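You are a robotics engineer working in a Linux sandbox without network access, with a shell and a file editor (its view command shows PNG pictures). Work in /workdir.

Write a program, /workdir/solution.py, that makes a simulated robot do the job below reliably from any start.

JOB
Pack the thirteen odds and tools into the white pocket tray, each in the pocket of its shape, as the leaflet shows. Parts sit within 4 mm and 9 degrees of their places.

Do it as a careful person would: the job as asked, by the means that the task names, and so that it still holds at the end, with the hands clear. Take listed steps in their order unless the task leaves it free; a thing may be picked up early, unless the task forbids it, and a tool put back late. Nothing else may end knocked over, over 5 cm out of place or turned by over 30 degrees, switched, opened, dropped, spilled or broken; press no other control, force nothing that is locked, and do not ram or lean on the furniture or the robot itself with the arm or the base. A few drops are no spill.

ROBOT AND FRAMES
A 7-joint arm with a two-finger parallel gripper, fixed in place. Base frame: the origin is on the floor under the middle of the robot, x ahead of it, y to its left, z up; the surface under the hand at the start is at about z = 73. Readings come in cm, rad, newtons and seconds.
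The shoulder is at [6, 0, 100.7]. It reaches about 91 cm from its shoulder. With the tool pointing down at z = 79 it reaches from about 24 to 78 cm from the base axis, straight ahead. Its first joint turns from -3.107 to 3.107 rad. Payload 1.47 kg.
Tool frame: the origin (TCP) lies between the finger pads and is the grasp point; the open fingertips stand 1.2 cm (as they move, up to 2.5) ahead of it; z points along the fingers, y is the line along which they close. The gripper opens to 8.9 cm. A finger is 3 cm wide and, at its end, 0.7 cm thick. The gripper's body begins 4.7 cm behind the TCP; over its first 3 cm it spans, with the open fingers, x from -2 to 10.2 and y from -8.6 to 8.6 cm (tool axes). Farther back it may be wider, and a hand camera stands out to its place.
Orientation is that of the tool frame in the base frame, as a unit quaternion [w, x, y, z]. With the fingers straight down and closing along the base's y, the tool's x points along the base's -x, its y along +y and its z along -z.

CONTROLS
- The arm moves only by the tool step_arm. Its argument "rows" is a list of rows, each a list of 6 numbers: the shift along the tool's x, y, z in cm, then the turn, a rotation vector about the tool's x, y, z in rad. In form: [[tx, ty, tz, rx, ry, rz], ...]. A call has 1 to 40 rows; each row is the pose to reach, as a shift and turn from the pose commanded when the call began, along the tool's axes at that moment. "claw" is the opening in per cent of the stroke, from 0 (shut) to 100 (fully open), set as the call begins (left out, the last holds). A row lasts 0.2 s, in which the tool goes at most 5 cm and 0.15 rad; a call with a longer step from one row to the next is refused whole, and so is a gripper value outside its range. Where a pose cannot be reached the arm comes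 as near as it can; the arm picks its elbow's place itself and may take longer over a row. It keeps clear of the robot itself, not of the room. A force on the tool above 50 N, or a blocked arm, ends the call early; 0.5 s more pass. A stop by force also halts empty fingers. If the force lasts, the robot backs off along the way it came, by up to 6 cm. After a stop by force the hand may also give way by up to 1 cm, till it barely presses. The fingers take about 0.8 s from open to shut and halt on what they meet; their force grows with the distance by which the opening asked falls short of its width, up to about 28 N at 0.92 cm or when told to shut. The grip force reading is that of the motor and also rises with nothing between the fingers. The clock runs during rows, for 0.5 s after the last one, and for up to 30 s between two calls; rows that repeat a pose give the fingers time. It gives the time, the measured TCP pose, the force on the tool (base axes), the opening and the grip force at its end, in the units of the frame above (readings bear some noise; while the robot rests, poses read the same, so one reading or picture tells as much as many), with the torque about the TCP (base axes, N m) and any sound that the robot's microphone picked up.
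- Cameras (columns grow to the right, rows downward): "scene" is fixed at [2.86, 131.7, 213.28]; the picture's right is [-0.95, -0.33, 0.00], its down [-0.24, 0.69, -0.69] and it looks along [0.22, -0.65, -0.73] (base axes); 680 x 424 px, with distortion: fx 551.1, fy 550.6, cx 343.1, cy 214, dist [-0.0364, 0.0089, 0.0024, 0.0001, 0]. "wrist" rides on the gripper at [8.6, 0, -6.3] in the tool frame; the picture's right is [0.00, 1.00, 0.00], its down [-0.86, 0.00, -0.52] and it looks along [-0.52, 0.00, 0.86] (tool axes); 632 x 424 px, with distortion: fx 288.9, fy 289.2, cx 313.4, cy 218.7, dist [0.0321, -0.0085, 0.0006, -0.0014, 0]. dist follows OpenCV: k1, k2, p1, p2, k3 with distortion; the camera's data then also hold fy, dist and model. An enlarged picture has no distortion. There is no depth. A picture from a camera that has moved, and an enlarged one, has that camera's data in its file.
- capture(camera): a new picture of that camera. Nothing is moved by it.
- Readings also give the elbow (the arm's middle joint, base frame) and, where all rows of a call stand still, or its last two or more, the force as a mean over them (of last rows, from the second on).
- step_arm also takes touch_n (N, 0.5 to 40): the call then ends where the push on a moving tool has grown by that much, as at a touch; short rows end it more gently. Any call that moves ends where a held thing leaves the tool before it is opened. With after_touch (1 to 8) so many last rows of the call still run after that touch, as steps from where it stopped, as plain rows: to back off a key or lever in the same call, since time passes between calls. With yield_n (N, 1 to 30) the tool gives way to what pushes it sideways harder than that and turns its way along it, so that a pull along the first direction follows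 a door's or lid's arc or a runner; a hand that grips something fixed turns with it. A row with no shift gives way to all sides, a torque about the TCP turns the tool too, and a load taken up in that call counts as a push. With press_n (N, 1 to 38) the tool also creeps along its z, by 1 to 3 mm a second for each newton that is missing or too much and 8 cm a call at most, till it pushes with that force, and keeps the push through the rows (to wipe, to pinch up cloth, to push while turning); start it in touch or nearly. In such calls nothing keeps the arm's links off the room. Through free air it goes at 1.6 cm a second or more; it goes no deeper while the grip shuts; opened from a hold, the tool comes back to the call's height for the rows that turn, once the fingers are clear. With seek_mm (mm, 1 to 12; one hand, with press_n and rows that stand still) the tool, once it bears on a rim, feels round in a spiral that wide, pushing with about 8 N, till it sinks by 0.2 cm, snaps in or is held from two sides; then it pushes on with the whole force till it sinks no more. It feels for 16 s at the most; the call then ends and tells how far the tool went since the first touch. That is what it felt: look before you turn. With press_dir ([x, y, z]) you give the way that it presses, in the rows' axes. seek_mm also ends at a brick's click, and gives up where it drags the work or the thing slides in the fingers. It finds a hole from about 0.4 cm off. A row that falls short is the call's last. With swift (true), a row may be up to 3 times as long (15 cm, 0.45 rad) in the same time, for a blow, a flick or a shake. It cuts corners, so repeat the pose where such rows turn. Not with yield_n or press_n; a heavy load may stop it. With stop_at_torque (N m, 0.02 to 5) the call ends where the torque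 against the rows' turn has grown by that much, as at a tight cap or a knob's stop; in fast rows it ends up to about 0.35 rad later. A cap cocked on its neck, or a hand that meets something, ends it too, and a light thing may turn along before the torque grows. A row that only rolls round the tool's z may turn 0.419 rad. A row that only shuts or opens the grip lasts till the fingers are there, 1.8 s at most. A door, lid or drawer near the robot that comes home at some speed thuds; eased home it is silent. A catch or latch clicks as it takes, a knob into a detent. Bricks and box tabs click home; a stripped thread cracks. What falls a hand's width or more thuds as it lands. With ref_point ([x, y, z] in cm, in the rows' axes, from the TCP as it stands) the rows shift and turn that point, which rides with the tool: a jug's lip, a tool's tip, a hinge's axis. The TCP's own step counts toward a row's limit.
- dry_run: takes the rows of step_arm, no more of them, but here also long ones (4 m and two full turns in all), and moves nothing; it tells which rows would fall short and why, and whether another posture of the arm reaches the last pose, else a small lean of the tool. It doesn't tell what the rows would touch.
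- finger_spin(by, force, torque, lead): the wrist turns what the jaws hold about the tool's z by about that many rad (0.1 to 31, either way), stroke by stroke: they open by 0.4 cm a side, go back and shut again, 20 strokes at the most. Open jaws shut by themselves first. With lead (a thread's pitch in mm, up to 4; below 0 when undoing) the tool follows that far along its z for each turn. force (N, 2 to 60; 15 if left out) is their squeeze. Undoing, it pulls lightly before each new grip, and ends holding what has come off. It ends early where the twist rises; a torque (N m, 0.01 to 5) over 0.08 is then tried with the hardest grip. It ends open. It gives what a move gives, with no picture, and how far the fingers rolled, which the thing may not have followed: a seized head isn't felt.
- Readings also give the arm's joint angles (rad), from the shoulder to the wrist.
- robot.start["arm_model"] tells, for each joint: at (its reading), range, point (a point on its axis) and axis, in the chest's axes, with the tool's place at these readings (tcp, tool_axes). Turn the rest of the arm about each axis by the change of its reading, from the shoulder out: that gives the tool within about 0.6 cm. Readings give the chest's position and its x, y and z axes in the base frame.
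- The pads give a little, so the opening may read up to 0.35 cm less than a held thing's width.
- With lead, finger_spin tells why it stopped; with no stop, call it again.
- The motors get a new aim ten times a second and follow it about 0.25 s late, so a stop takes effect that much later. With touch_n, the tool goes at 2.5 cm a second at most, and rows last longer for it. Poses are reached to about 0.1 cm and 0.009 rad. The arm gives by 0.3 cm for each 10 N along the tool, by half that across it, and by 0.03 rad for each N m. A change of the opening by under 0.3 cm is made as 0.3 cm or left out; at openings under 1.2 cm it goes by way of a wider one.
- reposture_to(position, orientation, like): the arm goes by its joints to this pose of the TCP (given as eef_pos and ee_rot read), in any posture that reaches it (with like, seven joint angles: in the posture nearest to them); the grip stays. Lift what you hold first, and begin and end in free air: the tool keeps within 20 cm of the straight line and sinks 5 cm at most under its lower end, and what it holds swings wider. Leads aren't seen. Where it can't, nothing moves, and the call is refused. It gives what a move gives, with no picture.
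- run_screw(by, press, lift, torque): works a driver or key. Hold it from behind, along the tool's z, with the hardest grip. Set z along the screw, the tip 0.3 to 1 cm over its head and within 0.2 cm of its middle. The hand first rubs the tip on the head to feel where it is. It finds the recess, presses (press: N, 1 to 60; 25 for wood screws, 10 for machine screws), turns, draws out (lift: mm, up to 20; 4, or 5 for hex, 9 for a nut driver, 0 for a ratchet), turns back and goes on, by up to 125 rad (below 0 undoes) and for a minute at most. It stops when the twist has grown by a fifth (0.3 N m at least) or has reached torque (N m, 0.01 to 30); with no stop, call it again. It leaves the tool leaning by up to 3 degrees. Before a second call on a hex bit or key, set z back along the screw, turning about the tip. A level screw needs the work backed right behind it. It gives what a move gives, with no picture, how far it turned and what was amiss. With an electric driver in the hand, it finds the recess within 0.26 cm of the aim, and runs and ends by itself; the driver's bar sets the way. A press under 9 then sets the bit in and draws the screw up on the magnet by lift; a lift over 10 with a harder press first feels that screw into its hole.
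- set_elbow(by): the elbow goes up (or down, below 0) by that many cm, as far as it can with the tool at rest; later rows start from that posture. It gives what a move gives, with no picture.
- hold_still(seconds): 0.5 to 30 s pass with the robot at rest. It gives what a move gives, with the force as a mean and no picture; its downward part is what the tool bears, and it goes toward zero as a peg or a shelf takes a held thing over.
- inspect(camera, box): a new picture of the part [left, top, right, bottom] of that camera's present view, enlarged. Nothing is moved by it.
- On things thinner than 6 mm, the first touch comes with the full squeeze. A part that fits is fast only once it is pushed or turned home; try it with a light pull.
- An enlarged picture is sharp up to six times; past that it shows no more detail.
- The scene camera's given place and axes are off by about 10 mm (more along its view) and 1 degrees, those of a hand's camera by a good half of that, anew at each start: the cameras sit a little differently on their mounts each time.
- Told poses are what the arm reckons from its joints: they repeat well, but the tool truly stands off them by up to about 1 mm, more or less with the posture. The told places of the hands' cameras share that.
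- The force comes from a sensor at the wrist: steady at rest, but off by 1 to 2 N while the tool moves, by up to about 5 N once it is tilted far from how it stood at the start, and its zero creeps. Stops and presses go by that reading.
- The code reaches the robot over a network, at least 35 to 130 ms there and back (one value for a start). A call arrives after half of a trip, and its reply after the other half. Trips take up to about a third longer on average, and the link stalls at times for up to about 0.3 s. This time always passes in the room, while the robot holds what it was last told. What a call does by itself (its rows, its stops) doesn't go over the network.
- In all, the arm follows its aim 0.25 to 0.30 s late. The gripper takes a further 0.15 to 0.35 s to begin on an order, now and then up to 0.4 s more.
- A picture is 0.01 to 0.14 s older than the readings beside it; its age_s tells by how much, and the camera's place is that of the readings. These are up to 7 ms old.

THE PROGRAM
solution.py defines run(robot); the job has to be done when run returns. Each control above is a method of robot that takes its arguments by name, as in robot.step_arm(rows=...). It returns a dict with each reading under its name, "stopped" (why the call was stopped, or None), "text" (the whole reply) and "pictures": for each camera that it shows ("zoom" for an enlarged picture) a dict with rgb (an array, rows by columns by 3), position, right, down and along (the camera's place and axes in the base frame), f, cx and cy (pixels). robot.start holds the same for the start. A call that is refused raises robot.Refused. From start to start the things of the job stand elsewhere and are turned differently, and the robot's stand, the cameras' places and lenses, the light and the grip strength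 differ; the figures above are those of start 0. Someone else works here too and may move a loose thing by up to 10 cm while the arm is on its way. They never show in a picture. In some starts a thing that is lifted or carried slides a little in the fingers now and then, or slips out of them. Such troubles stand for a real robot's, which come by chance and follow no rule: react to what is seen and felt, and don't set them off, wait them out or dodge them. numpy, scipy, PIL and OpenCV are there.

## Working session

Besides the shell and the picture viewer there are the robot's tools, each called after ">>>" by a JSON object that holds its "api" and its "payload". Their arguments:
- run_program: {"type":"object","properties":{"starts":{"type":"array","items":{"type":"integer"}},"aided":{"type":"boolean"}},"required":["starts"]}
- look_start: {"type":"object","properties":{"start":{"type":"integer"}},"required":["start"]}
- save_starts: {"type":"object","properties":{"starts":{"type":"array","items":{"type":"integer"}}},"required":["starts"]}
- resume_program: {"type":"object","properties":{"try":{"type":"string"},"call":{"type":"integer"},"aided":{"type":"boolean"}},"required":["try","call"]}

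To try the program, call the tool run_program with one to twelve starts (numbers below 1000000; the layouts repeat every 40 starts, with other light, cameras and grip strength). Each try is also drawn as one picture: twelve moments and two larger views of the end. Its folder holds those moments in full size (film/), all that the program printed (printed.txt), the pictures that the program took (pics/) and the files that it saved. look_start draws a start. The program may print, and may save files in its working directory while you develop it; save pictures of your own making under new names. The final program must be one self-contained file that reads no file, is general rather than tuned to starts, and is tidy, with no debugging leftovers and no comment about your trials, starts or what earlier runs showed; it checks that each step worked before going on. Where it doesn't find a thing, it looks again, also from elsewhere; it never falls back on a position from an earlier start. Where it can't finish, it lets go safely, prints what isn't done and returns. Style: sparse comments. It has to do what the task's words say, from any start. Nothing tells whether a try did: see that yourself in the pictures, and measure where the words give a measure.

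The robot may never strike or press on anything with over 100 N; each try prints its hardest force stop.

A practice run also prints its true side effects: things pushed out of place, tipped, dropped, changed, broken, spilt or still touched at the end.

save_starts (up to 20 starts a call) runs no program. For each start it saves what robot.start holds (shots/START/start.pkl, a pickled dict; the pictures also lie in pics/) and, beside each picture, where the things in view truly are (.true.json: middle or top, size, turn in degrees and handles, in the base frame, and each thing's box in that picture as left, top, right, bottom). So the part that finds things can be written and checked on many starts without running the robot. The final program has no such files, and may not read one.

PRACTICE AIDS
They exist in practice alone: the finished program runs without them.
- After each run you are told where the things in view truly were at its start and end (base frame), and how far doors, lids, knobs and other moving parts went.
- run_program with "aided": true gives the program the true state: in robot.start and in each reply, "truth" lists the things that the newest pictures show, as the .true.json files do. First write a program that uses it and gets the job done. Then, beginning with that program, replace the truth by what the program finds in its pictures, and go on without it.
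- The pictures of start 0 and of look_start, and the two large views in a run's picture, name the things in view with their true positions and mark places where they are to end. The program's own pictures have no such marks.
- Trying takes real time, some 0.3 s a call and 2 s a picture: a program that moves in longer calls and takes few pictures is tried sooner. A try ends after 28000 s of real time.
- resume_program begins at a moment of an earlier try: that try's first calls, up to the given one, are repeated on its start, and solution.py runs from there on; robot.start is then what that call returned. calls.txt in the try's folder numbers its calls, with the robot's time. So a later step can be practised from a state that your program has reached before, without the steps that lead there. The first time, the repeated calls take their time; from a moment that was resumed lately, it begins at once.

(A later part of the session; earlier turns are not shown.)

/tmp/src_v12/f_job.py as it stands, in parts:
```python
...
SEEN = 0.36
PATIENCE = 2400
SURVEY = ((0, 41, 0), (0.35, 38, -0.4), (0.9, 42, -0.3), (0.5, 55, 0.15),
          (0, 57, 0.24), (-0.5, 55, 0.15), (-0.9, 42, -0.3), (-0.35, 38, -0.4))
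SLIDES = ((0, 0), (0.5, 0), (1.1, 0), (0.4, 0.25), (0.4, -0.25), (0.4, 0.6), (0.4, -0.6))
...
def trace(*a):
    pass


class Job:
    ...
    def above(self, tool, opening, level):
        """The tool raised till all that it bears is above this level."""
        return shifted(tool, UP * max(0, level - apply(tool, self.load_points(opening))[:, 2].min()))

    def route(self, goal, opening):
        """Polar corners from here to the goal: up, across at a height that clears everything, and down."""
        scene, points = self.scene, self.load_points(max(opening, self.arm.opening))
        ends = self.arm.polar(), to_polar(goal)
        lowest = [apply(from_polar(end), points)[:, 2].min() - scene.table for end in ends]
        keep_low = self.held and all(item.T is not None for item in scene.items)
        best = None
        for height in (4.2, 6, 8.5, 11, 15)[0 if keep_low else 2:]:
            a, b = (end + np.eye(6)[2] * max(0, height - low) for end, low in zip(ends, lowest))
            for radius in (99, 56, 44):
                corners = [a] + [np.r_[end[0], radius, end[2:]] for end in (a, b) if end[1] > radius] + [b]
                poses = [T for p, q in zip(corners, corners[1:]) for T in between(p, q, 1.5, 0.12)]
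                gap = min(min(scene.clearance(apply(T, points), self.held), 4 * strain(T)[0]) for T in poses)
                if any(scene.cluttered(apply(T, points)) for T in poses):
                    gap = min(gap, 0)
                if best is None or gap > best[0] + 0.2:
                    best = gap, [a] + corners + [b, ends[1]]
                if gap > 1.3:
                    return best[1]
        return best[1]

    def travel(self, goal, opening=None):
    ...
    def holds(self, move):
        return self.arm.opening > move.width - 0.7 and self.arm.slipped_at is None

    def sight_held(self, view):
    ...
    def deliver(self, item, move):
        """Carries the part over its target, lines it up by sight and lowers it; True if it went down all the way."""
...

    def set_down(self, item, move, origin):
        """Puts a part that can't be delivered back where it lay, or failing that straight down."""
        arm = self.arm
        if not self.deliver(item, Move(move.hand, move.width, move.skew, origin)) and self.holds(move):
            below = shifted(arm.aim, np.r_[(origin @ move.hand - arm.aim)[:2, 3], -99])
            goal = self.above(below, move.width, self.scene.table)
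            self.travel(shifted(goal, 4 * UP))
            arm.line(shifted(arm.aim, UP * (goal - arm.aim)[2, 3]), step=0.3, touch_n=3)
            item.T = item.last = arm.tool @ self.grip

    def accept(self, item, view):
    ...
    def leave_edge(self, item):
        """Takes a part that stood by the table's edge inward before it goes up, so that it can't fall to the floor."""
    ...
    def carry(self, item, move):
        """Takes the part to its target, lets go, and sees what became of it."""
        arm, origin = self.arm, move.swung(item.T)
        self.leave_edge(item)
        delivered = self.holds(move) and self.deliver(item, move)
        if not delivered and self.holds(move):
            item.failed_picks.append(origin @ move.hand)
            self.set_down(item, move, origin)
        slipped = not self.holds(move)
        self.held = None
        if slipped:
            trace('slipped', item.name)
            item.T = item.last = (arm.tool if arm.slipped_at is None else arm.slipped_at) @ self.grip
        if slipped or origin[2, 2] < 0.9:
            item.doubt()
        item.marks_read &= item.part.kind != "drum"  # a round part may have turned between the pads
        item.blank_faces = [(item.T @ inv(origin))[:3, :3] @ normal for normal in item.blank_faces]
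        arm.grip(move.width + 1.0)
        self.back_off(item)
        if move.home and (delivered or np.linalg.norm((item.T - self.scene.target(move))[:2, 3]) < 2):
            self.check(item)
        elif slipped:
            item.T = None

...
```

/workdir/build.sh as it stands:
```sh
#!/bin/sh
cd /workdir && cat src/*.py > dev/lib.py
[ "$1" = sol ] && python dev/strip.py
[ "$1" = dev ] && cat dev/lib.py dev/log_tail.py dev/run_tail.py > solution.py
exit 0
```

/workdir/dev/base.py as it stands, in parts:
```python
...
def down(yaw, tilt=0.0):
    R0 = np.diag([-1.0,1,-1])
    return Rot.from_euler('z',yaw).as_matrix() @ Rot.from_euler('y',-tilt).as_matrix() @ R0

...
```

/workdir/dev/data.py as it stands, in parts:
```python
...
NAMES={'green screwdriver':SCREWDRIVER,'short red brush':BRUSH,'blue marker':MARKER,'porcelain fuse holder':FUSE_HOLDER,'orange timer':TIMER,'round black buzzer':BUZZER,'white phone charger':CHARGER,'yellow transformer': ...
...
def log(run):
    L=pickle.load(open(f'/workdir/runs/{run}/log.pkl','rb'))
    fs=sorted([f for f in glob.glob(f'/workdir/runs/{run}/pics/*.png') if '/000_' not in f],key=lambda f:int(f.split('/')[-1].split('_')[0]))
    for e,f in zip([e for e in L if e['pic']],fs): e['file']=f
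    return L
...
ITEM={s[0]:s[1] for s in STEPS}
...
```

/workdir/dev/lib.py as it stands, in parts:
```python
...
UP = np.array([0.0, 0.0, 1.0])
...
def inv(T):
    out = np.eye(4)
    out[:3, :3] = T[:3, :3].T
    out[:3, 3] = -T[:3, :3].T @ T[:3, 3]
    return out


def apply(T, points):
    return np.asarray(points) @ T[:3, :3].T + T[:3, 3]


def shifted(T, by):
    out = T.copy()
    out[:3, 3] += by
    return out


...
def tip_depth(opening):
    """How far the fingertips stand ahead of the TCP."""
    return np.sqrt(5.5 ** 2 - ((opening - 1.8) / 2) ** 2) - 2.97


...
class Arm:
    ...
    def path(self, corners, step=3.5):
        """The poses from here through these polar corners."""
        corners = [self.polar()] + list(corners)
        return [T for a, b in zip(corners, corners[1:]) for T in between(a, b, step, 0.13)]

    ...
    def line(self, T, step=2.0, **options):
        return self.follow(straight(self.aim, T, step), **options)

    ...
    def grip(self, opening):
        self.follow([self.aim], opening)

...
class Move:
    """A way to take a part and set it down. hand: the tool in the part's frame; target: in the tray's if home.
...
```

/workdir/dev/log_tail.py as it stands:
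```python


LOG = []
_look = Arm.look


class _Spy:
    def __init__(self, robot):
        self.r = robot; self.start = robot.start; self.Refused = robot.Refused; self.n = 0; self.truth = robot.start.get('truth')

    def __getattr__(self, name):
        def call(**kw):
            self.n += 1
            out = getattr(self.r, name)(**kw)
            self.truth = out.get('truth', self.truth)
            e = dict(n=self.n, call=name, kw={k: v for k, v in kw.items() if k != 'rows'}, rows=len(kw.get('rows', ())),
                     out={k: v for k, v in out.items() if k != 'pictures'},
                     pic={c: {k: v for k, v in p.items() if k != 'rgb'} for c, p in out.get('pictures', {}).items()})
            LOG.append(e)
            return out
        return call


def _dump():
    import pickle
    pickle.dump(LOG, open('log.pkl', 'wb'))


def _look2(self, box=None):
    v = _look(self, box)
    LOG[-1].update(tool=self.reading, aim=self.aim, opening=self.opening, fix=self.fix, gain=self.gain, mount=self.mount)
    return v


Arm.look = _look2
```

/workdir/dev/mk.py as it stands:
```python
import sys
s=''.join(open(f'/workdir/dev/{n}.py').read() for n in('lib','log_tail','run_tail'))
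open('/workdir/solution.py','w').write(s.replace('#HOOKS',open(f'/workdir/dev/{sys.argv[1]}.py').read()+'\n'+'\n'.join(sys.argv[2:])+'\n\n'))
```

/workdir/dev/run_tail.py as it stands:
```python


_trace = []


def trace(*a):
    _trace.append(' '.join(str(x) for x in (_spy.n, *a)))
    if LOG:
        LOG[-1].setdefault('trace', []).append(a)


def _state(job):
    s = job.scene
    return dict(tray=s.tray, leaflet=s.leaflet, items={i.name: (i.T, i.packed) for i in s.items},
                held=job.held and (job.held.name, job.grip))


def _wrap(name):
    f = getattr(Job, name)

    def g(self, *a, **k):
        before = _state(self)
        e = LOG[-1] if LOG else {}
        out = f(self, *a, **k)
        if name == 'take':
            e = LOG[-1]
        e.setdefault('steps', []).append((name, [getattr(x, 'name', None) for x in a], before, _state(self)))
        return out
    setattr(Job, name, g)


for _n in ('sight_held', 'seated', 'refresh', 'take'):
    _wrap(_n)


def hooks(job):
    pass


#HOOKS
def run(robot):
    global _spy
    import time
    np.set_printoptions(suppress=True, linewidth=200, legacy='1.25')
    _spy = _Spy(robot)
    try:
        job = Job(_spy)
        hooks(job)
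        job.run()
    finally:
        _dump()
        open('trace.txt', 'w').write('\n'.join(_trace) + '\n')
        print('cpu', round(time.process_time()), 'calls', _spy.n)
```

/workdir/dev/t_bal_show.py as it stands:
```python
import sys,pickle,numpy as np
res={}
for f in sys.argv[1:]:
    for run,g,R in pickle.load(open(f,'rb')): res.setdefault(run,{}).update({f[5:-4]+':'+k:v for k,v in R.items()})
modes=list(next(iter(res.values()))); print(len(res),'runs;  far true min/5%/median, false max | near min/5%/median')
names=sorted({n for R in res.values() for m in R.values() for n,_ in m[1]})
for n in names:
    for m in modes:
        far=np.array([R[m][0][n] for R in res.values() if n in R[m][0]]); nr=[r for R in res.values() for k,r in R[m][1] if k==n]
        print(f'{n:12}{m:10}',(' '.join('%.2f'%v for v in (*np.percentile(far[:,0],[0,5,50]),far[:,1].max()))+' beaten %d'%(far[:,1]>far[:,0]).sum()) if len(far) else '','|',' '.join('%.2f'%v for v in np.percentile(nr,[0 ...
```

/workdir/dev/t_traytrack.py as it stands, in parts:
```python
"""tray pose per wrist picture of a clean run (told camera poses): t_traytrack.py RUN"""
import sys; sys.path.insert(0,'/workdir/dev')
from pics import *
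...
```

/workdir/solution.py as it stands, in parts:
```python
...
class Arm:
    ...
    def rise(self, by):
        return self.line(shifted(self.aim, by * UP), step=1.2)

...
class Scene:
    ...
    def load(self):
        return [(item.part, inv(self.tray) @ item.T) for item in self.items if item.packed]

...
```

```bash
cd /workdir && cat dev/ed.py && python - <<'E'
import sys; sys.path.insert(0,'/workdir/dev')
p='/workdir/src/f_job.py'; s=open(p).read()
def sub(a,b):
    global s
    assert s.count(a)==1,(s.count(a),a); s=s.replace(a,b)
sub('''        return self.arm.opening > move.width - 0.7 and self.arm.slipped_at is None
''','''        return self.arm.opening > move.width - 0.4 and self.arm.slipped_at is None

    def dangles(self, move):
        """Whether the part has slid down so far that the fingers now have it by a narrower place."""
        arm = self.arm
        if self.holds(move) or arm.slipped_at is not None:
            return False
        arm.grip(0)
        return arm.opening > 0.5 and arm.slipped_at is None
''')
sub('''    def set_down(self, item, move, origin):
        """Puts a part that can't be delivered back where it lay, or failing that straight down."""
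        arm = self.arm
        if not self.deliver(item, Move(move.hand, move.width, move.skew, origin)) and self.holds(move):
            below = shifted(arm.aim, np.r_[(origin @ move.hand - arm.aim)[:2, 3], -99])
            goal = self.above(below, move.width, self.scene.table)
            self.travel(shifted(goal, 4 * UP))
            arm.line(shifted(arm.aim, UP * (goal - arm.aim)[2, 3]), step=0.3, touch_n=3)
            item.T = item.last = arm.tool @ self.grip
''','''    def put_back(self, item, move, origin):
        """Returns a part that can't be delivered to where it lay: by sight, or failing that by touch."""
        arm = self.arm
        if self.holds(move) and self.deliver(item, Move(move.hand, move.width, move.skew, origin)):
            return
        if not (self.holds(move) or self.dangles(move)):
            return
        below = shifted(arm.aim, np.r_[(origin @ move.hand - arm.aim)[:2, 3], -99])
        goal, T = self.above(below, move.width, self.scene.table), arm.aim @ self.grip
        tips = apply(arm.aim, (0, 0, tip_depth(arm.opening)))
        sag = 0 if self.holds(move) else max(0, (apply(T, item.part.points) - tips)[:, 2].max())
        trace('put back', item.name, round(sag, 1), arm.opening)
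        self.grip = inv(arm.aim) @ shifted(T, -sag * UP)
        self.travel(shifted(goal, (4 + sag) * UP))
        arm.line(shifted(arm.aim, UP * (goal - arm.aim)[2, 3]), step=0.3, touch_n=3)
        item.T = item.last = arm.tool @ self.grip
''')
sub('''        self.leave_edge(item)
        delivered = self.holds(move) and self.deliver(item, move)
        if not delivered and self.holds(move):
            item.failed_picks.append(origin @ move.hand)
            self.set_down(item, move, origin)
''','''        self.leave_edge(item)
        if self.holds(move):
            arm.line(self.above(arm.aim, arm.opening, self.scene.table + CARRY_HEIGHTS[0]), settle=1)
        delivered = self.holds(move) and self.deliver(item, move)
        if not delivered:
            if self.holds(move):
                item.failed_picks.append(origin @ move.hand)
            self.put_back(item, move, origin)
''')
sub('''for height in (4.2, 6, 8.5, 11, 15)[0 if keep_low else 2:]:''','''for height in CARRY_HEIGHTS[0 if keep_low else 2:]:''')
sub('''PATIENCE = 2400
''','''PATIENCE = 2400
CARRY_HEIGHTS = (4.2, 6, 8.5, 11, 15)
''')
open(p,'w').write(s)
E
cat dev/x_drop.py; python dev/t_bal_show.py /tmp/bal.pkl
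```

```text
def sub(f,a,b,n=1):
    f='/workdir/src/'+f.removesuffix('.py')+'.py' if '/' not in f else f
    s=open(f).read(); assert a in s,(f,a); open(f,'w').write(s.replace(a,b) if n==0 else s.replace(a,b,n))
def between(f,a,b,new):
    f='/workdir/src/'+f.removesuffix('.py')+'.py' if '/' not in f else f
    s=open(f).read(); i=s.index(a); j=s.index(b,i) if b else len(s); open(f,'w').write(s[:i]+new+s[j:])


def hooks(job):
    rng = np.random.default_rng(int(abs(job.arm.joints[0]) * 1e4) + SEED)
    done, deliver = set(), job.deliver

    def dropping(item, move):
        arm, scene = job.arm, job.scene
        if not move.home or item.name in done or (ONLY and item.name not in ONLY):
            return deliver(item, move)
        done.add(item.name)
        goal = job.above(scene.target(move) @ inv(job.grip), move.width, scene.table + TRAY_TOP + 2)
        poses = arm.path(job.route(goal, arm.opening))
        way = np.array([np.linalg.norm((T - arm.aim)[:2, 3]) for T in poses])
        u = rng.uniform()
        if u < EARLY:
            n = rng.integers(1, max(2, (way < 4).sum() + 1))
        elif u < 0.85:
            n = min((way < rng.uniform(5, 20)).sum(), len(poses) - 1)
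        else:
            n = int(len(poses) * rng.uniform(0.6, 0.95))
        arm.follow(poses[:max(n - 1, 1)], settle=0)
        if arm.stopped:
            return False
        arm.follow((poses[max(n - 1, 1):] + poses[-1:] * 3)[:3], move.width + 1.0, settle=0)
        arm.slipped_at = arm.tool
        trace('DROP', item.name, apply(arm.tool @ job.grip, item.part.middle).round(1))
        return False
    job.deliver = dropping


SEED, ONLY, EARLY = 0, (), 0.35
46 runs;  far true min/5%/median, false max | near min/5%/median
battery     bal:raw    0.00 0.37 0.69 0.20 beaten 1 | 0.37 0.52 0.71
battery     bal:1      0.00 0.41 0.67 0.25 beaten 1 | 0.38 0.50 0.70
bottle      bal:raw    0.00 0.76 0.83 0.64 beaten 1 | 0.53 0.57 0.79
bottle      bal:1      0.00 0.75 0.83 0.66 beaten 1 | 0.54 0.58 0.79
brush       bal:raw    0.00 0.71 0.81 0.77 beaten 1 | 0.15 0.36 0.68
brush       bal:1      0.00 0.72 0.83 0.45 beaten 1 | 0.34 0.49 0.69
buzzer      bal:raw    0.00 0.72 0.85 0.44 beaten 2 | 0.13 0.56 0.80
buzzer      bal:1      0.00 0.79 0.86 0.35 beaten 1 | 0.37 0.65 0.82
capacitor   bal:raw    0.00 0.68 0.79 0.55 beaten 1 | 0.00 0.80 0.90
capacitor   bal:1      0.00 0.70 0.80 0.53 beaten 1 | 0.00 0.81 0.90
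charger     bal:raw    0.00 0.67 0.85 0.53 beaten 2 | 0.00 0.43 0.82
charger     bal:1      0.00 0.77 0.86 0.49 beaten 1 | 0.00 0.76 0.83
holder      bal:raw    0.00 0.81 0.90 0.77 beaten 1 | 0.42 0.63 0.88
holder      bal:1      0.00 0.84 0.90 0.27 beaten 1 | 0.58 0.76 0.89
marker      bal:raw    0.00 0.77 0.85 0.65 beaten 1 | 0.16 0.74 0.89
marker      bal:1      0.00 0.80 0.85 0.65 beaten 1 | 0.61 0.87 0.89
motor       bal:raw    0.00 0.51 0.61 0.55 beaten 1 | 0.32 0.55 0.65
motor       bal:1      0.00 0.53 0.62 0.38 beaten 1 | 0.57 0.59 0.66
screwdriver bal:raw    0.00 0.60 0.70 0.53 beaten 1 | 0.33 0.49 0.75
screwdriver bal:1      0.00 0.61 0.71 0.44 beaten 1 | 0.37 0.52 0.75
timer       bal:raw    0.00 0.47 0.62 0.32 beaten 1 | 0.28 0.62 0.77
timer       bal:1      0.00 0.54 0.63 0.09 beaten 1 | 0.49 0.70 0.77
transformer bal:raw    0.00 0.72 0.80 0.55 beaten 1 | 0.45 0.64 0.79
transformer bal:1      0.00 0.73 0.81 0.22 beaten 1 | 0.41 0.66 0.79
```

```bash
cd /workdir && python - <<'E'
import pickle
for run,g,R in pickle.load(open('/tmp/bal.pkl','rb')):
    far,near=R['1']
    low={k:tuple(round(x,2) for x in v) for k,v in far.items() if v[0]<0.45 or v[1]>v[0]-0.12}
    ln=[(k,round(r,2)) for k,r in near if r<0.45]
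    if low or ln: print(run,g.round(2),low,ln)
E
cat > dev/x_cap.py <<'E'
def hooks(job):
    done, take, deliver = set(), job.take, job.deliver

    def regrip(item, move):
        arm = job.arm
        top = apply(arm.aim @ job.grip, item.part.points)[:, 2].max()
        tips = apply(arm.aim, (0, 0, tip_depth(arm.opening)))[2]
        arm.grip(move.width + 1)
        arm.rise(top - BITE[item.name] - tips + tip_depth(WIDE[item.name]) - tip_depth(move.width))
        arm.grip(0)
        trace('REGRIP', item.name, arm.opening)

    def taking(item, move):
        ok = take(item, move)
        if ok and move.home and item.name in BITE and item.name not in done:
            done.add(item.name)
            regrip(item, move)
            job.arm.opening = move.width
            job.arm.line(shifted(job.arm.aim, 0.1 * UP), settle=0) if not LATE else None
            if LATE:
                holds, count = job.holds, [0]

                def blind(m):
                    count[0] += 1
                    if count[0] > 2:
                        job.holds = holds
                        return holds(m)
                    return True
                job.holds = blind
            else:
                job.arm.opening = move.width
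        return ok
    job.take = taking


BITE, WIDE, LATE = {'bottle': 1.3, 'motor': 0.6, 'timer': 0.55}, {'bottle': 1.6, 'motor': 0.9, 'timer': 1.6}, False
E
./build.sh && python dev/mk.py x_cap && tail -25 solution.py | head -8
```

```text
024_start39 [0.98 0.99 1.03] {} [('battery', np.float64(0.38)), ('capacitor', np.float64(0.0))]
031_start91 [1.   0.93 1.1 ] {'screwdriver': (0, np.float64(0.23)), 'holder': (0, np.float64(0.27)), 'marker': (0, np.float64(0.13)), 'capacitor': (0, np.float64(0.21)), 'transformer': (0, np.float64(0.22)), 'charger': (0, np.float64(0.24)), 'bottle': (0, np.float64(0.66)), 'timer': (0, np.float64(0.08)), 'battery': (0, np.float64(0.06)), 'motor': (0, np.float64(0.38)), 'brush': (0, np.float64(0.45)), 'buzzer': (0, np.float64(0.2))} [('charger', np.float64(0.01)), ('charger', np.float64(0.0)), ('charger', np.float64(0.0)), ('charger', np.float64(0.0)), ('charger', np.float64(0.0)), ('charger', np.float64(0.01))]
043_start65 [1.01 1.   0.99] {'battery': (np.float64(0.41), np.float64(0.06))} []
048_start117 [1.06 1.   0.95] {} [('battery', np.float64(0.43)), ('battery', np.float64(0.41))]
042_start118 [1.03 1.   0.97] {'battery': (np.float64(0.41), np.float64(0.11))} []
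043_start121 [1.01 0.99 1.  ] {} [('screwdriver', np.float64(0.37))]
037_start211 [1. 1. 1.] {'battery': (np.float64(0.44), np.float64(0.09))} []
039_start143 [1.02 1.   0.98] {'battery': (np.float64(0.44), np.float64(0.09))} []
044_start302 [1.03 1.01 0.96] {} [('transformer', np.float64(0.42))]
044_start303 [0.97 1.   1.03] {} [('brush', np.float64(0.4))]
044_start304 [1.02 1.   0.98] {} [('brush', np.float64(0.43))]
044_start305 [1.   1.01 1.  ] {'battery': (np.float64(0.37), np.float64(0.08))} [('buzzer', np.float64(0.38))]
049_start157 [0.99 0.99 1.02] {} [('battery', np.float64(0.38)), ('battery', np.float64(0.39))]
048_start317 [1.01 0.98 1.01] {} [('battery', np.float64(0.42)), ('battery', np.float64(0.44)), ('battery', np.float64(0.38))]
049_start28 [1.01 0.98 1.01] {} [('screwdriver', np.float64(0.4))]
049_start36 [1.04 1.01 0.96] {} [('brush', np.float64(0.41)), ('buzzer', np.float64(0.37))]
052_start208 [0.93 1.01 1.06] {} [('brush', np.float64(0.34))]
052_start209 [1.07 1.02 0.93] {} [('transformer', np.float64(0.41))]
052_start236 [0.95 1.01 1.05] {} [('brush', np.float64(0.39)), ('buzzer', np.float64(0.43))]
                job.holds = blind
            else:
                job.arm.opening = move.width
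        return ok
    job.take = taking


BITE, WIDE, LATE = {'bottle': 1.3, 'motor': 0.6, 'timer': 0.55}, {'bottle': 1.6, 'motor': 0.9, 'timer': 1.6}, False
```

>>> {"api": "run_program", "payload": {"starts": [340,335,339], "aided": true}}

```text
start 340: the program ran to its end; ended at 696 s after 498 calls; force stops 0; side effects: none; picture: runs/055_start340/film.png
truly, at the start (base frame, cm): white pocket tray middle [50.6, 35.0, 74.1], turned -45.0 degrees; green screwdriver middle [25.1, 59.0, 74.2], turned 53.0 degrees; short red brush middle [54.5, 7.9, 73.9], turned 114.0 degrees; blue marker middle [38.1, 70.5, 74.0], turned -143.0 degrees; porcelain fuse holder middle [70.7, 6.7, 74.2], turned 61.0 degrees; orange timer middle [64.9, -1.9, 74.5], turned 121.0 degrees; round black buzzer middle [73.0, 21.9, 74.0], turned 90.0 degrees; white phone charger middle [25.8, 42.0, 74.4], turned 15.0 degrees; yellow transformer middle [62.0, 15.2, 74.8], turned -159.0 degrees; dark red scent bottle middle [52.0, 54.1, 76.4], turned -88.0 degrees; teal block battery middle [31.5, 53.7, 75.4], turned 30.0 degrees; tall blue capacitor middle [28.8, 34.7, 75.1], turned -170.0 degrees; tall blue capacitor middle [36.0, 23.2, 75.1], turned 108.0 degrees; round silver motor middle [17.5, 48.2, 75.6], turned 29.0 degrees; stub aerial middle [10.3, 62.6, 76.5], turned -45.0 degrees; brass thumb nut middle [-0.4, 64.7, 73.7], turned -45.0 degrees
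truly, at the end (base frame, cm): white pocket tray middle [50.6, 35.0, 74.1], turned -45.0 degrees; green screwdriver middle [40.4, 33.5, 75.1], turned -45.0 degrees; short red brush middle [52.6, 27.4, 75.3], turned -45.0 degrees; blue marker middle [42.4, 37.4, 75.3], turned -44.0 degrees; porcelain fuse holder middle [51.5, 22.5, 75.2], turned -45.0 degrees; orange timer middle [43.8, 43.5, 75.6], turned 135.0 degrees; round black buzzer middle [49.0, 38.3, 75.2], turned 89.0 degrees; white phone charger middle [54.3, 33.1, 75.4], turned -45.0 degrees; yellow transformer middle [59.4, 27.9, 75.7], turned -45.0 degrees; dark red scent bottle middle [48.1, 48.0, 77.0], turned -45.0 degrees; teal block battery middle [52.1, 44.0, 76.0], turned 45.0 degrees; tall blue capacitor middle [55.9, 40.3, 75.7], turned 135.0 degrees; tall blue capacitor middle [59.6, 36.6, 75.7], turned 138.0 degrees; round silver motor middle [63.7, 32.3, 76.2], turned 29.0 degrees; leaflet middle [79.9, 53.2, 86.3], turned -37.0 degrees
cpu 67 calls 498

start 335: the program ran to its end; ended at 644 s after 486 calls; force stops 0; side effects: none; picture: runs/055_start335/film.png
truly, at the start (base frame, cm): white pocket tray middle [43.5, 42.1, 74.1], turned -45.0 degrees; green screwdriver middle [24.7, 66.4, 74.2], turned -142.0 degrees; short red brush middle [70.3, 27.5, 73.9], turned 126.0 degrees; blue marker middle [27.3, 35.6, 74.0], turned 140.0 degrees; porcelain fuse holder middle [59.0, 14.4, 74.2], turned -5.0 degrees; orange timer middle [44.2, 16.9, 74.5], turned 26.0 degrees; round black buzzer middle [77.6, 42.7, 74.0], turned -17.0 degrees; white phone charger middle [12.4, 48.1, 74.4], turned -139.0 degrees; yellow transformer middle [54.8, 20.7, 74.8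], turned -142.0 degrees; dark red scent bottle middle [65.4, 37.6, 76.4], turned 59.0 degrees; teal block battery middle [11.3, 68.3, 75.4], turned 110.0 degrees; tall blue capacitor middle [22.5, 51.0, 75.1], turned 32.0 degrees; tall blue capacitor middle [60.8, 33.1, 75.1], turned -150.0 degrees; round silver motor middle [16.2, 54.2, 75.6], turned -37.0 degrees; stub aerial middle [3.2, 69.6, 76.5], turned -45.0 degrees
truly, at the end (base frame, cm): white pocket tray middle [43.5, 42.1, 74.1], turned -45.0 degrees; green screwdriver middle [33.4, 40.6, 75.1], turned -45.0 degrees; short red brush middle [45.8, 34.1, 75.3], turned -45.0 degrees; blue marker middle [35.4, 44.5, 75.3], turned -45.0 degrees; porcelain fuse holder middle [44.4, 29.6, 75.2], turned -45.0 degrees; orange timer middle [36.6, 50.6, 75.6], turned 15.0 degrees; round black buzzer middle [41.9, 45.4, 75.2], turned -18.0 degrees; white phone charger middle [47.2, 40.1, 75.4], turned -45.0 degrees; yellow transformer middle [52.3, 35.0, 75.7], turned 135.0 degrees; dark red scent bottle middle [41.1, 55.1, 77.0], turned 135.0 degrees; teal block battery middle [45.1, 51.0, 76.0], turned 45.0 degrees; tall blue capacitor middle [48.8, 47.4, 75.7], turned 135.0 degrees; tall blue capacitor middle [52.4, 43.6, 75.7], turned 137.0 degrees; round silver motor middle [56.7, 39.4, 76.2], turned -37.0 degrees; leaflet middle [59.4, 69.9, 86.3], turned -38.0 degrees
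cpu 55 calls 486

start 339: the program ran to its end; ended at 728 s after 552 calls; force stops 2, the hardest at 50 N; side effects: none; picture: runs/055_start339/film.png
truly, at the start (base frame, cm): white pocket tray middle [44.6, -3.6, 74.1], turned -88.0 degrees; green screwdriver middle [32.9, 31.9, 74.2], turned 49.0 degrees; short red brush middle [34.8, -40.0, 73.9], turned 164.0 degrees; blue marker middle [56.3, 20.9, 74.0], turned 1.0 degrees; porcelain fuse holder middle [35.6, -27.3, 74.2], turned 74.0 degrees; orange timer middle [48.2, -35.1, 74.5], turned 50.0 degrees; round black buzzer middle [64.3, -17.0, 74.0], turned 114.0 degrees; white phone charger middle [35.8, 20.4, 74.4], turned -134.0 degrees; yellow transformer middle [29.2, -13.3, 74.8], turned -179.0 degrees; dark red scent bottle middle [63.2, 5.1, 76.4], turned -47.0 degrees; teal block battery middle [54.2, 27.8, 75.4], turned -37.0 degrees; tall blue capacitor middle [65.0, 29.7, 75.1], turned 94.0 degrees; tall blue capacitor middle [45.1, -45.6, 75.1], turned -2.0 degrees; round silver motor middle [26.4, -2.1, 75.6], turned -75.0 degrees; leaflet middle [79.8, -6.6, 86.3], turned -87.0 degrees; stub aerial middle [36.5, 42.0, 76.5], turned -90.0 degrees
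truly, at the end (base frame, cm): white pocket tray middle [44.6, -3.6, 74.1], turned -88.0 degrees; green screwdriver middle [36.3, 2.3, 75.1], turned -88.0 degrees; short red brush middle [40.8, -10.7, 75.3], turned -88.0 degrees; blue marker middle [40.5, 3.8, 75.3], turned -88.0 degrees; porcelain fuse holder middle [36.7, -13.4, 75.2], turned 92.0 degrees; orange timer middle [45.6, 7.3, 75.6], turned 62.0 degrees; round black buzzer middle [45.9, -0.1, 75.2], turned 115.0 degrees; white phone charger middle [46.0, -7.6, 75.4], turned -88.0 degrees; yellow transformer middle [46.2, -14.8, 75.7], turned 92.0 degrees; dark red scent bottle middle [51.8, 7.5, 77.0], turned -89.0 degrees; teal block battery middle [51.9, 1.9, 76.0], turned 2.0 degrees; tall blue capacitor middle [52.3, -8.6, 75.7], turned 92.0 degrees; tall blue capacitor middle [52.1, -3.4, 75.7], turned -87.0 degrees; round silver motor middle [52.4, -14.6, 76.2], turned 111.0 degrees; leaflet middle [79.8, -6.6, 86.3], turned -87.0 degrees; stub aerial middle [36.5, 42.0, 76.5], turned -90.0 degrees
cpu 64 calls 552
```

```bash
cd /workdir && cp dev/sol_053.py solution.py; python dev/judge.py 055; for s in 340 335 339; do echo == $s; grep -E -A5 "REGRIP" runs/055_start$s/trace.txt | cut -c1-170; done; grep -n -E "short|force" runs/055_start339/trace.txt; cat runs/031_start91/calls.txt | head -3; ls runs | grep 031
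```

```text
055_start335 ALL IN (0.26) order ok {'slipped': 3, 'lowered': 16, 'reposture': 1} cpu 55 calls 486
055_start339 ALL IN (0.24) order ok {'slipped': 3, 'slid': 4, 'lowered': 19, 'short': 1} cpu 64 calls 552
055_start340 ALL IN (0.25) order ok {'slipped': 3, 'slid': 2, 'lowered': 14} cpu 67 calls 498
== 340
151 REGRIP timer 1.61
152 inward timer [0. 9. 0.]
155 put back timer 2.0 1.61
158 slipped timer
170 found timer 0.49 [64.7 -2.1 74.5] [-0.  0.  1.]
171 move timer True 4.1 (0, 0) [-0.04 58.77 76.5   0.    0.    0.04] [ 0.85 57.52 77.59 -0.   -0.   -0.59]
--
300 REGRIP bottle 1.61
303 put back bottle 4.7 1.61
305 slipped bottle
311 found bottle 0.67 [52.  54.  76.3] [ 0. -0.  1.]
312 move bottle True 3.4 (0, 0) [ 0.87 70.9  77.51  0.16 -0.19  0.71] [ 0.85 63.71 78.12  0.24 -0.02  1.5 ]
315 sight bottle (0.5, 0.59, 1.0, array([-0.01, -0.01,  0.  ]))
--
443 REGRIP motor 0.89
444 inward motor [5.5 2.3 0. ]
447 put back motor 3.4 0.89
450 slipped motor
465 found motor 0.61 [17.4 48.1 75.5] [-0.  0.  1.]
466 move motor True 2.2 (0, 0) [ 1.34 49.45 77.18  0.   -0.   -0.81] [ 0.51 66.06 77.8   0.   -0.    0.01]
== 335
145 REGRIP timer 1.6
146 inward timer [3.5 3.5 0. ]
149 put back timer 2.0 1.6
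152 slipped timer
158 found timer 0.49 [44.2 16.9 74.5] [-0. -0.  1.]
159 move timer True 2.6 (0, 0) [ 0.42 41.79 76.57 -0.   -0.    0.11] [ 1.02 59.01 77.66 -0.   -0.   -0.5 ]
--
289 REGRIP bottle 1.6
292 put back bottle 4.7 1.6
294 slipped bottle
300 found bottle 0.71 [65.4 37.4 76.4] [0. 0. 1.]
301 move bottle True 3.7 (0, 0) [ 0.56 70.07 77.49 -0.22 -0.12 -1.11] [ 1.01 64.88 78.08 -0.06 -0.25 -0.22]
304 sight bottle (0.74, 0.76, 1.0, array([ 0.  , -0.  , -0.02]))
--
441 REGRIP motor 0.88
444 put back motor 3.4 0.88
446 slipped motor
455 found motor 0.47 [16.2 54.1 75.6] [ 0. -0.  1.]
456 move motor True 2.1 (0, 0) [ 1.38 55.04 77.26 -0.   -0.    0.19] [ 0.66 64.06 77.87  0.   -0.    0.91]
459 sight motor (0.61, 0.74, 1.0, array([-0.03, -0.03, -0.01]))
== 339
158 REGRIP timer 1.6
159 inward timer [0. 7. 0.]
162 put back timer 2.0 1.6
165 slipped timer
171 found timer 0.51 [ 48.2 -35.3  74.5] [0. 0. 1.]
172 move timer True 2.6 (0, 0) [-0.7  54.98 76.54  0.    0.    0.17] [ 0.18 40.08 77.63 -0.   -0.   -0.68]
--
295 REGRIP bottle 1.6
296 inward bottle [-3.5 -3.5  0. ]
299 put back bottle 5.1 1.6
302 slipped bottle
308 found bottle 0.64 [63.1  5.  76.3] [0. 0. 1.]
309 move bottle True 2.4 (0, 0) [ 0.09 57.37 77.27 -0.    0.   -0.92] [ 0.16 46.27 77.87 -0.01  0.   -1.71]
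--
459 REGRIP motor 0.88
460 inward motor [9. 0. 0.]
463 put back motor 3.5 0.88
466 slipped motor
472 found motor 0.48 [27.1 -2.3 74.5] [0. 1. 0.]
473 move motor False 1.0 (0, 0) [-0.11 20.42 76.56 -0.   -0.    0.09] [ 0.64 36.22 76.57  0.   -0.   -1.59]
62:109 short stopped in row 1: the force on the tool passed its limit at  [ 0.02 -0.01 -0.02] [-0. -0.  0.]
1 1.7 s step_arm
2 7.1 s step_arm
3 8.0 s set_elbow
031_start91
```

```bash
cd /workdir && sed -n 46,80p runs/055_start339/trace.txt | cut -c1-200; python - <<'E'
import sys; sys.path.insert(0,'/workdir/dev')
from data import *
L=log('055_start339')
for e in L:
    o=e['out']
    if 100<=e['n']<=116 or 458<=e['n']<=467 or 'limit' in (o.get('stopped') or ''):
        print(e['n'],e['call'],e['kw'],e['rows'],o.get('clock'),o.get('eef_pos'),o.get('force'),o.get('opening'),o.get('stopped'))
        for t in o.get('truth') or ():
            if e['call']!='dry_run' and ('holder' in t['name'] and e['n']<200 or 'motor' in t['name'] and e['n']>400): print('     ',t)
E
```

```text
81 held 0.84
81 line up 0.09 0.94
83 lowered 0.01 False to seat -0.1 [ 0.01 -0.02]
89 seated brush 0.7 [-0.   -0.01  0.06]
91 move marker True 4.8 (0, 0) [ 0.39 54.31 76.33  0.    0.   -0.38] [ 0.11 34.58 77.58 -0.    0.   -1.65]
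94 sight marker (0.88, 0.9, 1.0, array([-0.03, -0.05, -0.05]))
96 sight marker (0.85, 0.9, 1.0, array([ 0.01, -0.02,  0.05]))
98 down True [ 0.02 -0.06  0.02]
99 gripped 1.84 1.9
100 in hand 0.9 184 [ 0.   -0.02 -0.02] [-0.    -0.005 -0.003]
104 held 0.26
104   slid 0.85 [-0.    0.01 -0.39] [ 0.    -0.009 -0.003]
104 line up 0.15 0.92
106 held 0.84
106 line up 0.09 0.89
108 lowered 0.08 True to seat -0.1 [0.05 0.03]
109 short stopped in row 1: the force on the tool passed its limit at  [ 0.02 -0.01 -0.02] [-0. -0.  0.]
114 seated marker 0.81 [0.08 0.06 0.04]
116 move fuse holder True 2.9 (0, 0) [-0.75 40.22 76.56  0.    0.    0.47] [-0.41 33.41 77.51  0.   -0.    0.44]
119 sight fuse holder (0.89, 0.92, 1.0, array([ 0.  , -0.02, -0.01]))
121 sight fuse holder (0.69, 0.86, 1.0, array([ 0.04, -0.03,  0.04]))
123 down True [ 0.03  0.07 -0.03]
124 gripped 5.6 5.6
125 in hand 0.83 258 [ 0.01 -0.03  0.02] [-0.001  0.003 -0.001]
129 held 0.12
129   slid 0.82 [ 0.02  0.   -0.37] [-0.    -0.002  0.   ]
129 line up 0.06 0.78
131 held 0.84
131 line up 0.07 0.76
133 lowered 0.16 True to seat -0.1 [ 0.03 -0.1 ]
139 seated fuse holder 0.74 [ 0.02 -0.11  0.04]
141 move timer True 2.6 (0, 0) [-0.69 54.93 76.55 -0.   -0.    0.69] [ 0.18 40.08 77.63 -0.   -0.   -0.15]
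144 sight timer (0.77, 0.83, 1.0, array([-0.02, -0.05,  0.08]))
145 marks timer -10.5 [ 48.2 -35.2]
146 move timer True 2.6 (0, 0) [-0.7  54.96 76.63  0.    0.    0.51] [ 0.18 40.07 77.63 -0.   -0.   -0.15]
100 capture {'camera': 'wrist'} 0 None None None None None
      {'name': 'porcelain fuse holder', 'centre': [35.6, -27.3, 74.2], 'size': [5.6, 2.4, 2.4], 'yaw': 74.0, 'tilt': 0, 'foot_top_z': [73.0, 75.4]}
101 step_arm {} 4 169.4 [56.1, 20.79, 80.54] [-0.1, 0.0, -0.4] 1.84 None
      {'name': 'porcelain fuse holder', 'centre': [35.6, -27.3, 74.2], 'size': [5.6, 2.4, 2.4], 'yaw': 74.0, 'tilt': 0, 'foot_top_z': [73.0, 75.4]}
102 dry_run {} 17 None None None None None
103 step_arm {} 19 173.9 [40.47, 3.75, 80.5] [0.0, -0.2, 0.1] 1.64 None
      {'name': 'porcelain fuse holder', 'centre': [35.6, -27.3, 74.2], 'size': [5.6, 2.4, 2.4], 'yaw': 74.0, 'tilt': 0, 'foot_top_z': [73.0, 75.4]}
104 capture {'camera': 'wrist'} 0 None None None None None
      {'name': 'porcelain fuse holder', 'centre': [35.6, -27.3, 74.2], 'size': [5.6, 2.4, 2.4], 'yaw': 74.0, 'tilt': 0, 'foot_top_z': [73.0, 75.4]}
105 step_arm {'touch_n': 6} 3 175.5 [40.35, 3.85, 79.42] [0.1, -0.1, -0.3] 1.64 None
      {'name': 'porcelain fuse holder', 'centre': [35.6, -27.3, 74.2], 'size': [5.6, 2.4, 2.4], 'yaw': 74.0, 'tilt': 0, 'foot_top_z': [73.0, 75.4]}
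106 capture {'camera': 'wrist'} 0 None None None None None
      {'name': 'porcelain fuse holder', 'centre': [35.6, -27.3, 74.2], 'size': [5.6, 2.4, 2.4], 'yaw': 74.0, 'tilt': 0, 'foot_top_z': [73.0, 75.4]}
107 step_arm {} 2 176.6 [40.45, 3.92, 79.27] [0.0, -0.4, -0.4] 1.64 None
      {'name': 'porcelain fuse holder', 'centre': [35.6, -27.3, 74.2], 'size': [5.6, 2.4, 2.4], 'yaw': 74.0, 'tilt': 0, 'foot_top_z': [73.0, 75.4]}
108 step_arm {'touch_n': 4} 13 179.7 [40.45, 3.92, 77.98] [0.1, -0.6, -0.2] 1.64 stopped in row 13: the force on the tool passed its limit at 50 N (the readings are from after the stop); the commanded pose is now the measured one
      {'name': 'porcelain fuse holder', 'centre': [35.6, -27.3, 74.2], 'size': [5.6, 2.4, 2.4], 'yaw': 74.0, 'tilt': 0, 'foot_top_z': [73.0, 75.4]}
109 step_arm {'claw': 32.58426966292134} 3 180.7 [40.46, 3.9, 78.0] [0.2, -0.4, 0.2] 2.92 stopped in row 1: the force on the tool passed its limit at 50 N (the readings are from after the stop); the commanded pose is now the measured one
      {'name': 'porcelain fuse holder', 'centre': [35.6, -27.3, 74.2], 'size': [5.6, 2.4, 2.4], 'yaw': 74.0, 'tilt': 0, 'foot_top_z': [73.0, 75.4]}
110 step_arm {} 7 182.7 [40.4, 3.89, 83.99] [-0.1, -0.4, -0.3] 1.52 None
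      {'name': 'porcelain fuse holder', 'centre': [35.6, -27.3, 74.2], 'size': [5.6, 2.4, 2.4], 'yaw': 74.0, 'tilt': 0, 'foot_top_z': [73.0, 75.4]}
111 capture {'camera': 'wrist'} 0 None None None None None
      {'name': 'porcelain fuse holder', 'centre': [35.6, -27.3, 74.2], 'size': [5.6, 2.4, 2.4], 'yaw': 74.0, 'tilt': 0, 'foot_top_z': [73.0, 75.4]}
112 dry_run {} 6 None None None None None
113 step_arm {} 8 185.1 [48.48, 4.23, 83.98] [-0.1, -0.3, -0.1] 1.52 None
      {'name': 'porcelain fuse holder', 'centre': [35.6, -27.3, 74.2], 'size': [5.6, 2.4, 2.4], 'yaw': 74.0, 'tilt': 0, 'foot_top_z': [73.0, 75.4]}
114 capture {'camera': 'wrist'} 0 None None None None None
      {'name': 'porcelain fuse holder', 'centre': [35.6, -27.3, 74.2], 'size': [5.6, 2.4, 2.4], 'yaw': 74.0, 'tilt': 0, 'foot_top_z': [73.0, 75.4]}
115 set_elbow {'by': 20} 0 186.2 [48.47, 4.23, 83.98] [-0.1, -0.5, -0.1] 1.52 None
      {'name': 'porcelain fuse holder', 'centre': [35.6, -27.3, 74.2], 'size': [5.6, 2.4, 2.4], 'yaw': 74.0, 'tilt': 0, 'foot_top_z': [73.0, 75.4]}
116 dry_run {} 23 None None None None None
458 step_arm {} 5 603.0 [26.25, -2.13, 80.21] [0.3, -0.6, -0.3] 4.2 None
      {'name': 'round silver motor', 'centre': [26.4, -2.1, 75.6], 'size': [3.2, 3.2, 5.3], 'yaw': -75.0, 'tilt': 0, 'foot_top_z': [73.0, 78.3]}
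459 step_arm {'claw': 0.0} 3 604.8 [26.25, -2.13, 80.21] [0.7, -0.3, -0.2] 0.88 None
      {'name': 'round silver motor', 'centre': [26.4, -2.1, 75.7], 'size': [3.2, 3.2, 5.3], 'yaw': -75.0, 'tilt': 0, 'foot_top_z': [73.0, 78.3]}
460 step_arm {} 1 605.6 [26.25, -2.14, 80.27] [0.5, -0.6, -0.2] 0.88 None
      {'name': 'round silver motor', 'centre': [26.3, -2.1, 75.7], 'size': [3.2, 3.2, 5.3], 'yaw': -75.0, 'tilt': 0, 'foot_top_z': [73.1, 78.4]}
461 dry_run {} 8 None None None None None
462 step_arm {} 8 608.1 [35.29, -2.06, 81.53] [-1.0, 0.2, 0.2] 0.88 None
      {'name': 'round silver motor', 'centre': [33.9, -2.1, 77.5], 'size': [3.2, 3.2, 5.3], 'yaw': -80.0, 'tilt': 38, 'foot_top_z': [74.2, 80.7]}
463 step_arm {'claw': 0.0} 3 609.3 [35.29, -2.07, 81.53] [-0.5, -0.3, 0.0] 0.88 None
      {'name': 'round silver motor', 'centre': [33.9, -2.1, 77.5], 'size': [3.2, 3.2, 5.3], 'yaw': -80.0, 'tilt': 38, 'foot_top_z': [74.2, 80.7]}
464 dry_run {} 7 None None None None None
465 step_arm {} 9 611.8 [26.32, -2.11, 84.67] [0.7, -0.5, -0.9] 0.88 None
      {'name': 'round silver motor', 'centre': [24.9, -2.1, 80.6], 'size': [3.2, 3.2, 5.3], 'yaw': -80.0, 'tilt': 38, 'foot_top_z': [77.3, 83.9]}
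466 step_arm {'touch_n': 3} 27 616.0 [26.34, -2.17, 80.02] [0.4, -0.5, -1.0] 0.88 stopped in row 18: the force on the tool changed by as much as was asked; the commanded pose now lies on the row's line, as far along as the tool got
      {'name': 'round silver motor', 'centre': [24.9, -2.1, 76.0], 'size': [3.2, 3.2, 5.3], 'yaw': -80.0, 'tilt': 40, 'foot_top_z': [72.7, 79.3]}
467 step_arm {'claw': 47.19101123595505} 3 617.8 [26.35, -2.17, 80.03] [0.6, -0.1, 0.2] 4.24 None
      {'name': 'round silver motor', 'centre': [27.2, -2.2, 74.6], 'size': [3.2, 3.2, 5.3], 'yaw': -90.0, 'tilt': 90, 'foot_top_z': [72.6, 76.6]}
```

```bash
cd /workdir && cat > dev/t_stops.py <<'E'
"""force-limit stops, and lowerings of rods after a slide"""
from data import *
import os
for run in sorted(os.listdir('runs')):
    f=f'runs/{run}/log.pkl'
    if int(run[:3])<11 or not os.path.exists(f): continue
    L=pickle.load(open(f,'rb')); cur=None; slid=None
    for i,e in enumerate(L):
        s=e['out'].get('stopped') or ''
        if 'limit' in s or 'blocked' in s: print('STOP',run,e['n'],cur,e['kw'],s[:90])
        for t in e.get('trace',()):
            if t[0]=='move': cur=t[1]; slid=None
            if t[0]=='gripped': g=t[1]
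            if t[0]=='  slid': slid=t[2]
            if t[0]=='lowered' and cur in('marker','screwdriver') and slid is not None:
                tl=[x['tilt'] for y in L[i:i+8] if y['call']=='capture' for x in y['out'].get('truth') or () if NAMES.get(x['name']) is ITEM[cur]]
                print('   ',run,e['n'],cur,'slid',slid[2],'grip',g,'now',e['out']['opening'],'short',t[1],t[2],'raised',t[4],'F',e['out']['force'],'tilt',tl[:1])
E
python dev/t_stops.py | cut -c1-210
```

```text
    014_start7 99 marker slid -0.43 grip 1.85 now 1.85 short 0.14 False raised -0.1 F [0.3, 0.2, 1.6] tilt [0]
    014_start7 119 marker slid -0.19 grip 1.85 now 1.85 short -0.03 False raised 0.57 F [-0.6, -0.4, -0.7] tilt [0]
STOP 016_start21 1202 second capacitor {} stopped in row 2: the arm was blocked (arm near the robot's body); the commanded pose is n
    017_start21 65 screwdriver slid -0.62 grip 2.56 now 2.56 short 0.58 True raised 0.7 F [-0.2, -0.2, -0.6] tilt [47]
    017_start21 69 screwdriver slid -0.62 grip 2.56 now 2.56 short 0.08 False raised 0.69 F [0.1, -0.7, 2.4] tilt [46]
    023_start19 88 screwdriver slid -0.16 grip 2.42 now 2.42 short 0.15 True raised -0.1 F [0.1, -0.3, -0.2] tilt [90]
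    023_start28 77 screwdriver slid 0.24 grip 2.64 now 2.61 short 0.57 True raised 0.88 F [0.4, -0.2, 0.1] tilt [36]
    023_start28 81 screwdriver slid 0.24 grip 2.64 now 2.61 short 0.51 True raised 0.86 F [0.4, 0.3, 0.2] tilt [37]
    023_start28 85 screwdriver slid 0.24 grip 2.64 now 2.61 short 0.5 True raised 0.87 F [0.1, -0.2, 0.5] tilt [38]
    023_start28 89 screwdriver slid 0.24 grip 2.64 now 2.61 short 0.47 True raised 0.86 F [0.6, 0.3, 0.5] tilt [37]
    023_start28 93 screwdriver slid 0.24 grip 2.64 now 2.61 short 0.56 True raised 0.87 F [0.1, 0.1, 0.4] tilt [37]
    023_start28 101 screwdriver slid 0.24 grip 2.64 now 2.61 short 0.36 True raised -0.1 F [0.0, 0.0, 1.0] tilt [46]
    023_start31 209 marker slid -0.13 grip 1.84 now 1.84 short -0.03 False raised 0.07 F [0.1, 0.0, -0.2] tilt [60]
    024_start19 44 screwdriver slid -0.29 grip 2.42 now 2.42 short 0.02 False raised 0.25 F [0.1, 0.0, -0.8] tilt [0]
    032_start62 44 screwdriver slid -0.14 grip 2.41 now 2.41 short -0.03 False raised 0.38 F [0.2, -0.2, -0.3] tilt [0]
    032_start64 110 marker slid -0.18 grip 1.85 now 1.85 short 0.01 False raised -0.03 F [-0.1, -0.3, 2.0] tilt [0]
    032_start74 44 screwdriver slid -0.14 grip 2.4 now 2.4 short 0.08 False raised 0.39 F [0.1, -0.2, -0.6] tilt [0]
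    033_start107 54 screwdriver slid -0.22 grip 2.4 now 2.4 short 0.01 False raised 0.3 F [0.2, -0.1, -0.3] tilt [0]
    038_start134 45 screwdriver slid -0.24 grip 2.39 now 2.39 short -0.02 False raised 0.34 F [0.3, -0.3, -0.5] tilt [0]
STOP 038_start150 1282 fuse holder {} stopped in row 3: the arm was blocked (arm near the robot's body); the commanded pose is n
    040_start150 68 screwdriver slid -0.2 grip 2.4 now 2.4 short -0.06 False raised 0.36 F [0.3, -0.2, -0.7] tilt [0]
    041_start64 98 marker slid -0.2 grip 1.85 now 1.85 short -0.02 False raised 0.04 F [0.0, -0.2, -0.1] tilt [0]
    042_start64 46 screwdriver slid -0.21 grip 2.4 now 2.4 short 0.04 False raised 0.26 F [0.0, -0.3, -0.6] tilt [0]
    043_start102 64 screwdriver slid -0.13 grip 2.41 now 2.41 short -0.06 False raised 0.39 F [0.1, -0.1, -0.2] tilt [0]
    043_start115 75 screwdriver slid -0.23 grip 2.41 now 2.41 short 0.22 True raised -0.1 F [-0.5, 0.1, 0.8] tilt [90]
    049_start5 48 screwdriver slid -0.16 grip 2.41 now 2.41 short -0.0 False raised 0.36 F [0.5, 0.8, -0.9] tilt [0]
    052_start216 98 marker slid -0.23 grip 1.84 now 1.77 short 0.16 False raised -0.1 F [-0.3, 0.2, 2.4] tilt [8]
    055_start339 46 screwdriver slid -0.17 grip 2.4 now 2.4 short -0.04 False raised 0.39 F [-0.3, -0.3, -0.7] tilt [0]
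STOP 055_start339 108 marker {'touch_n': 4} stopped in row 13: the force on the tool passed its limit at 50 N (the readings are from a
    055_start339 108 marker slid -0.39 grip 1.84 now 1.64 short 0.08 True raised -0.1 F [0.1, -0.6, -0.2] tilt [0]
STOP 055_start339 109 marker {'claw': 32.58426966292134} stopped in row 1: the force on the tool passed its limit at 50 N (the readings are from af
```

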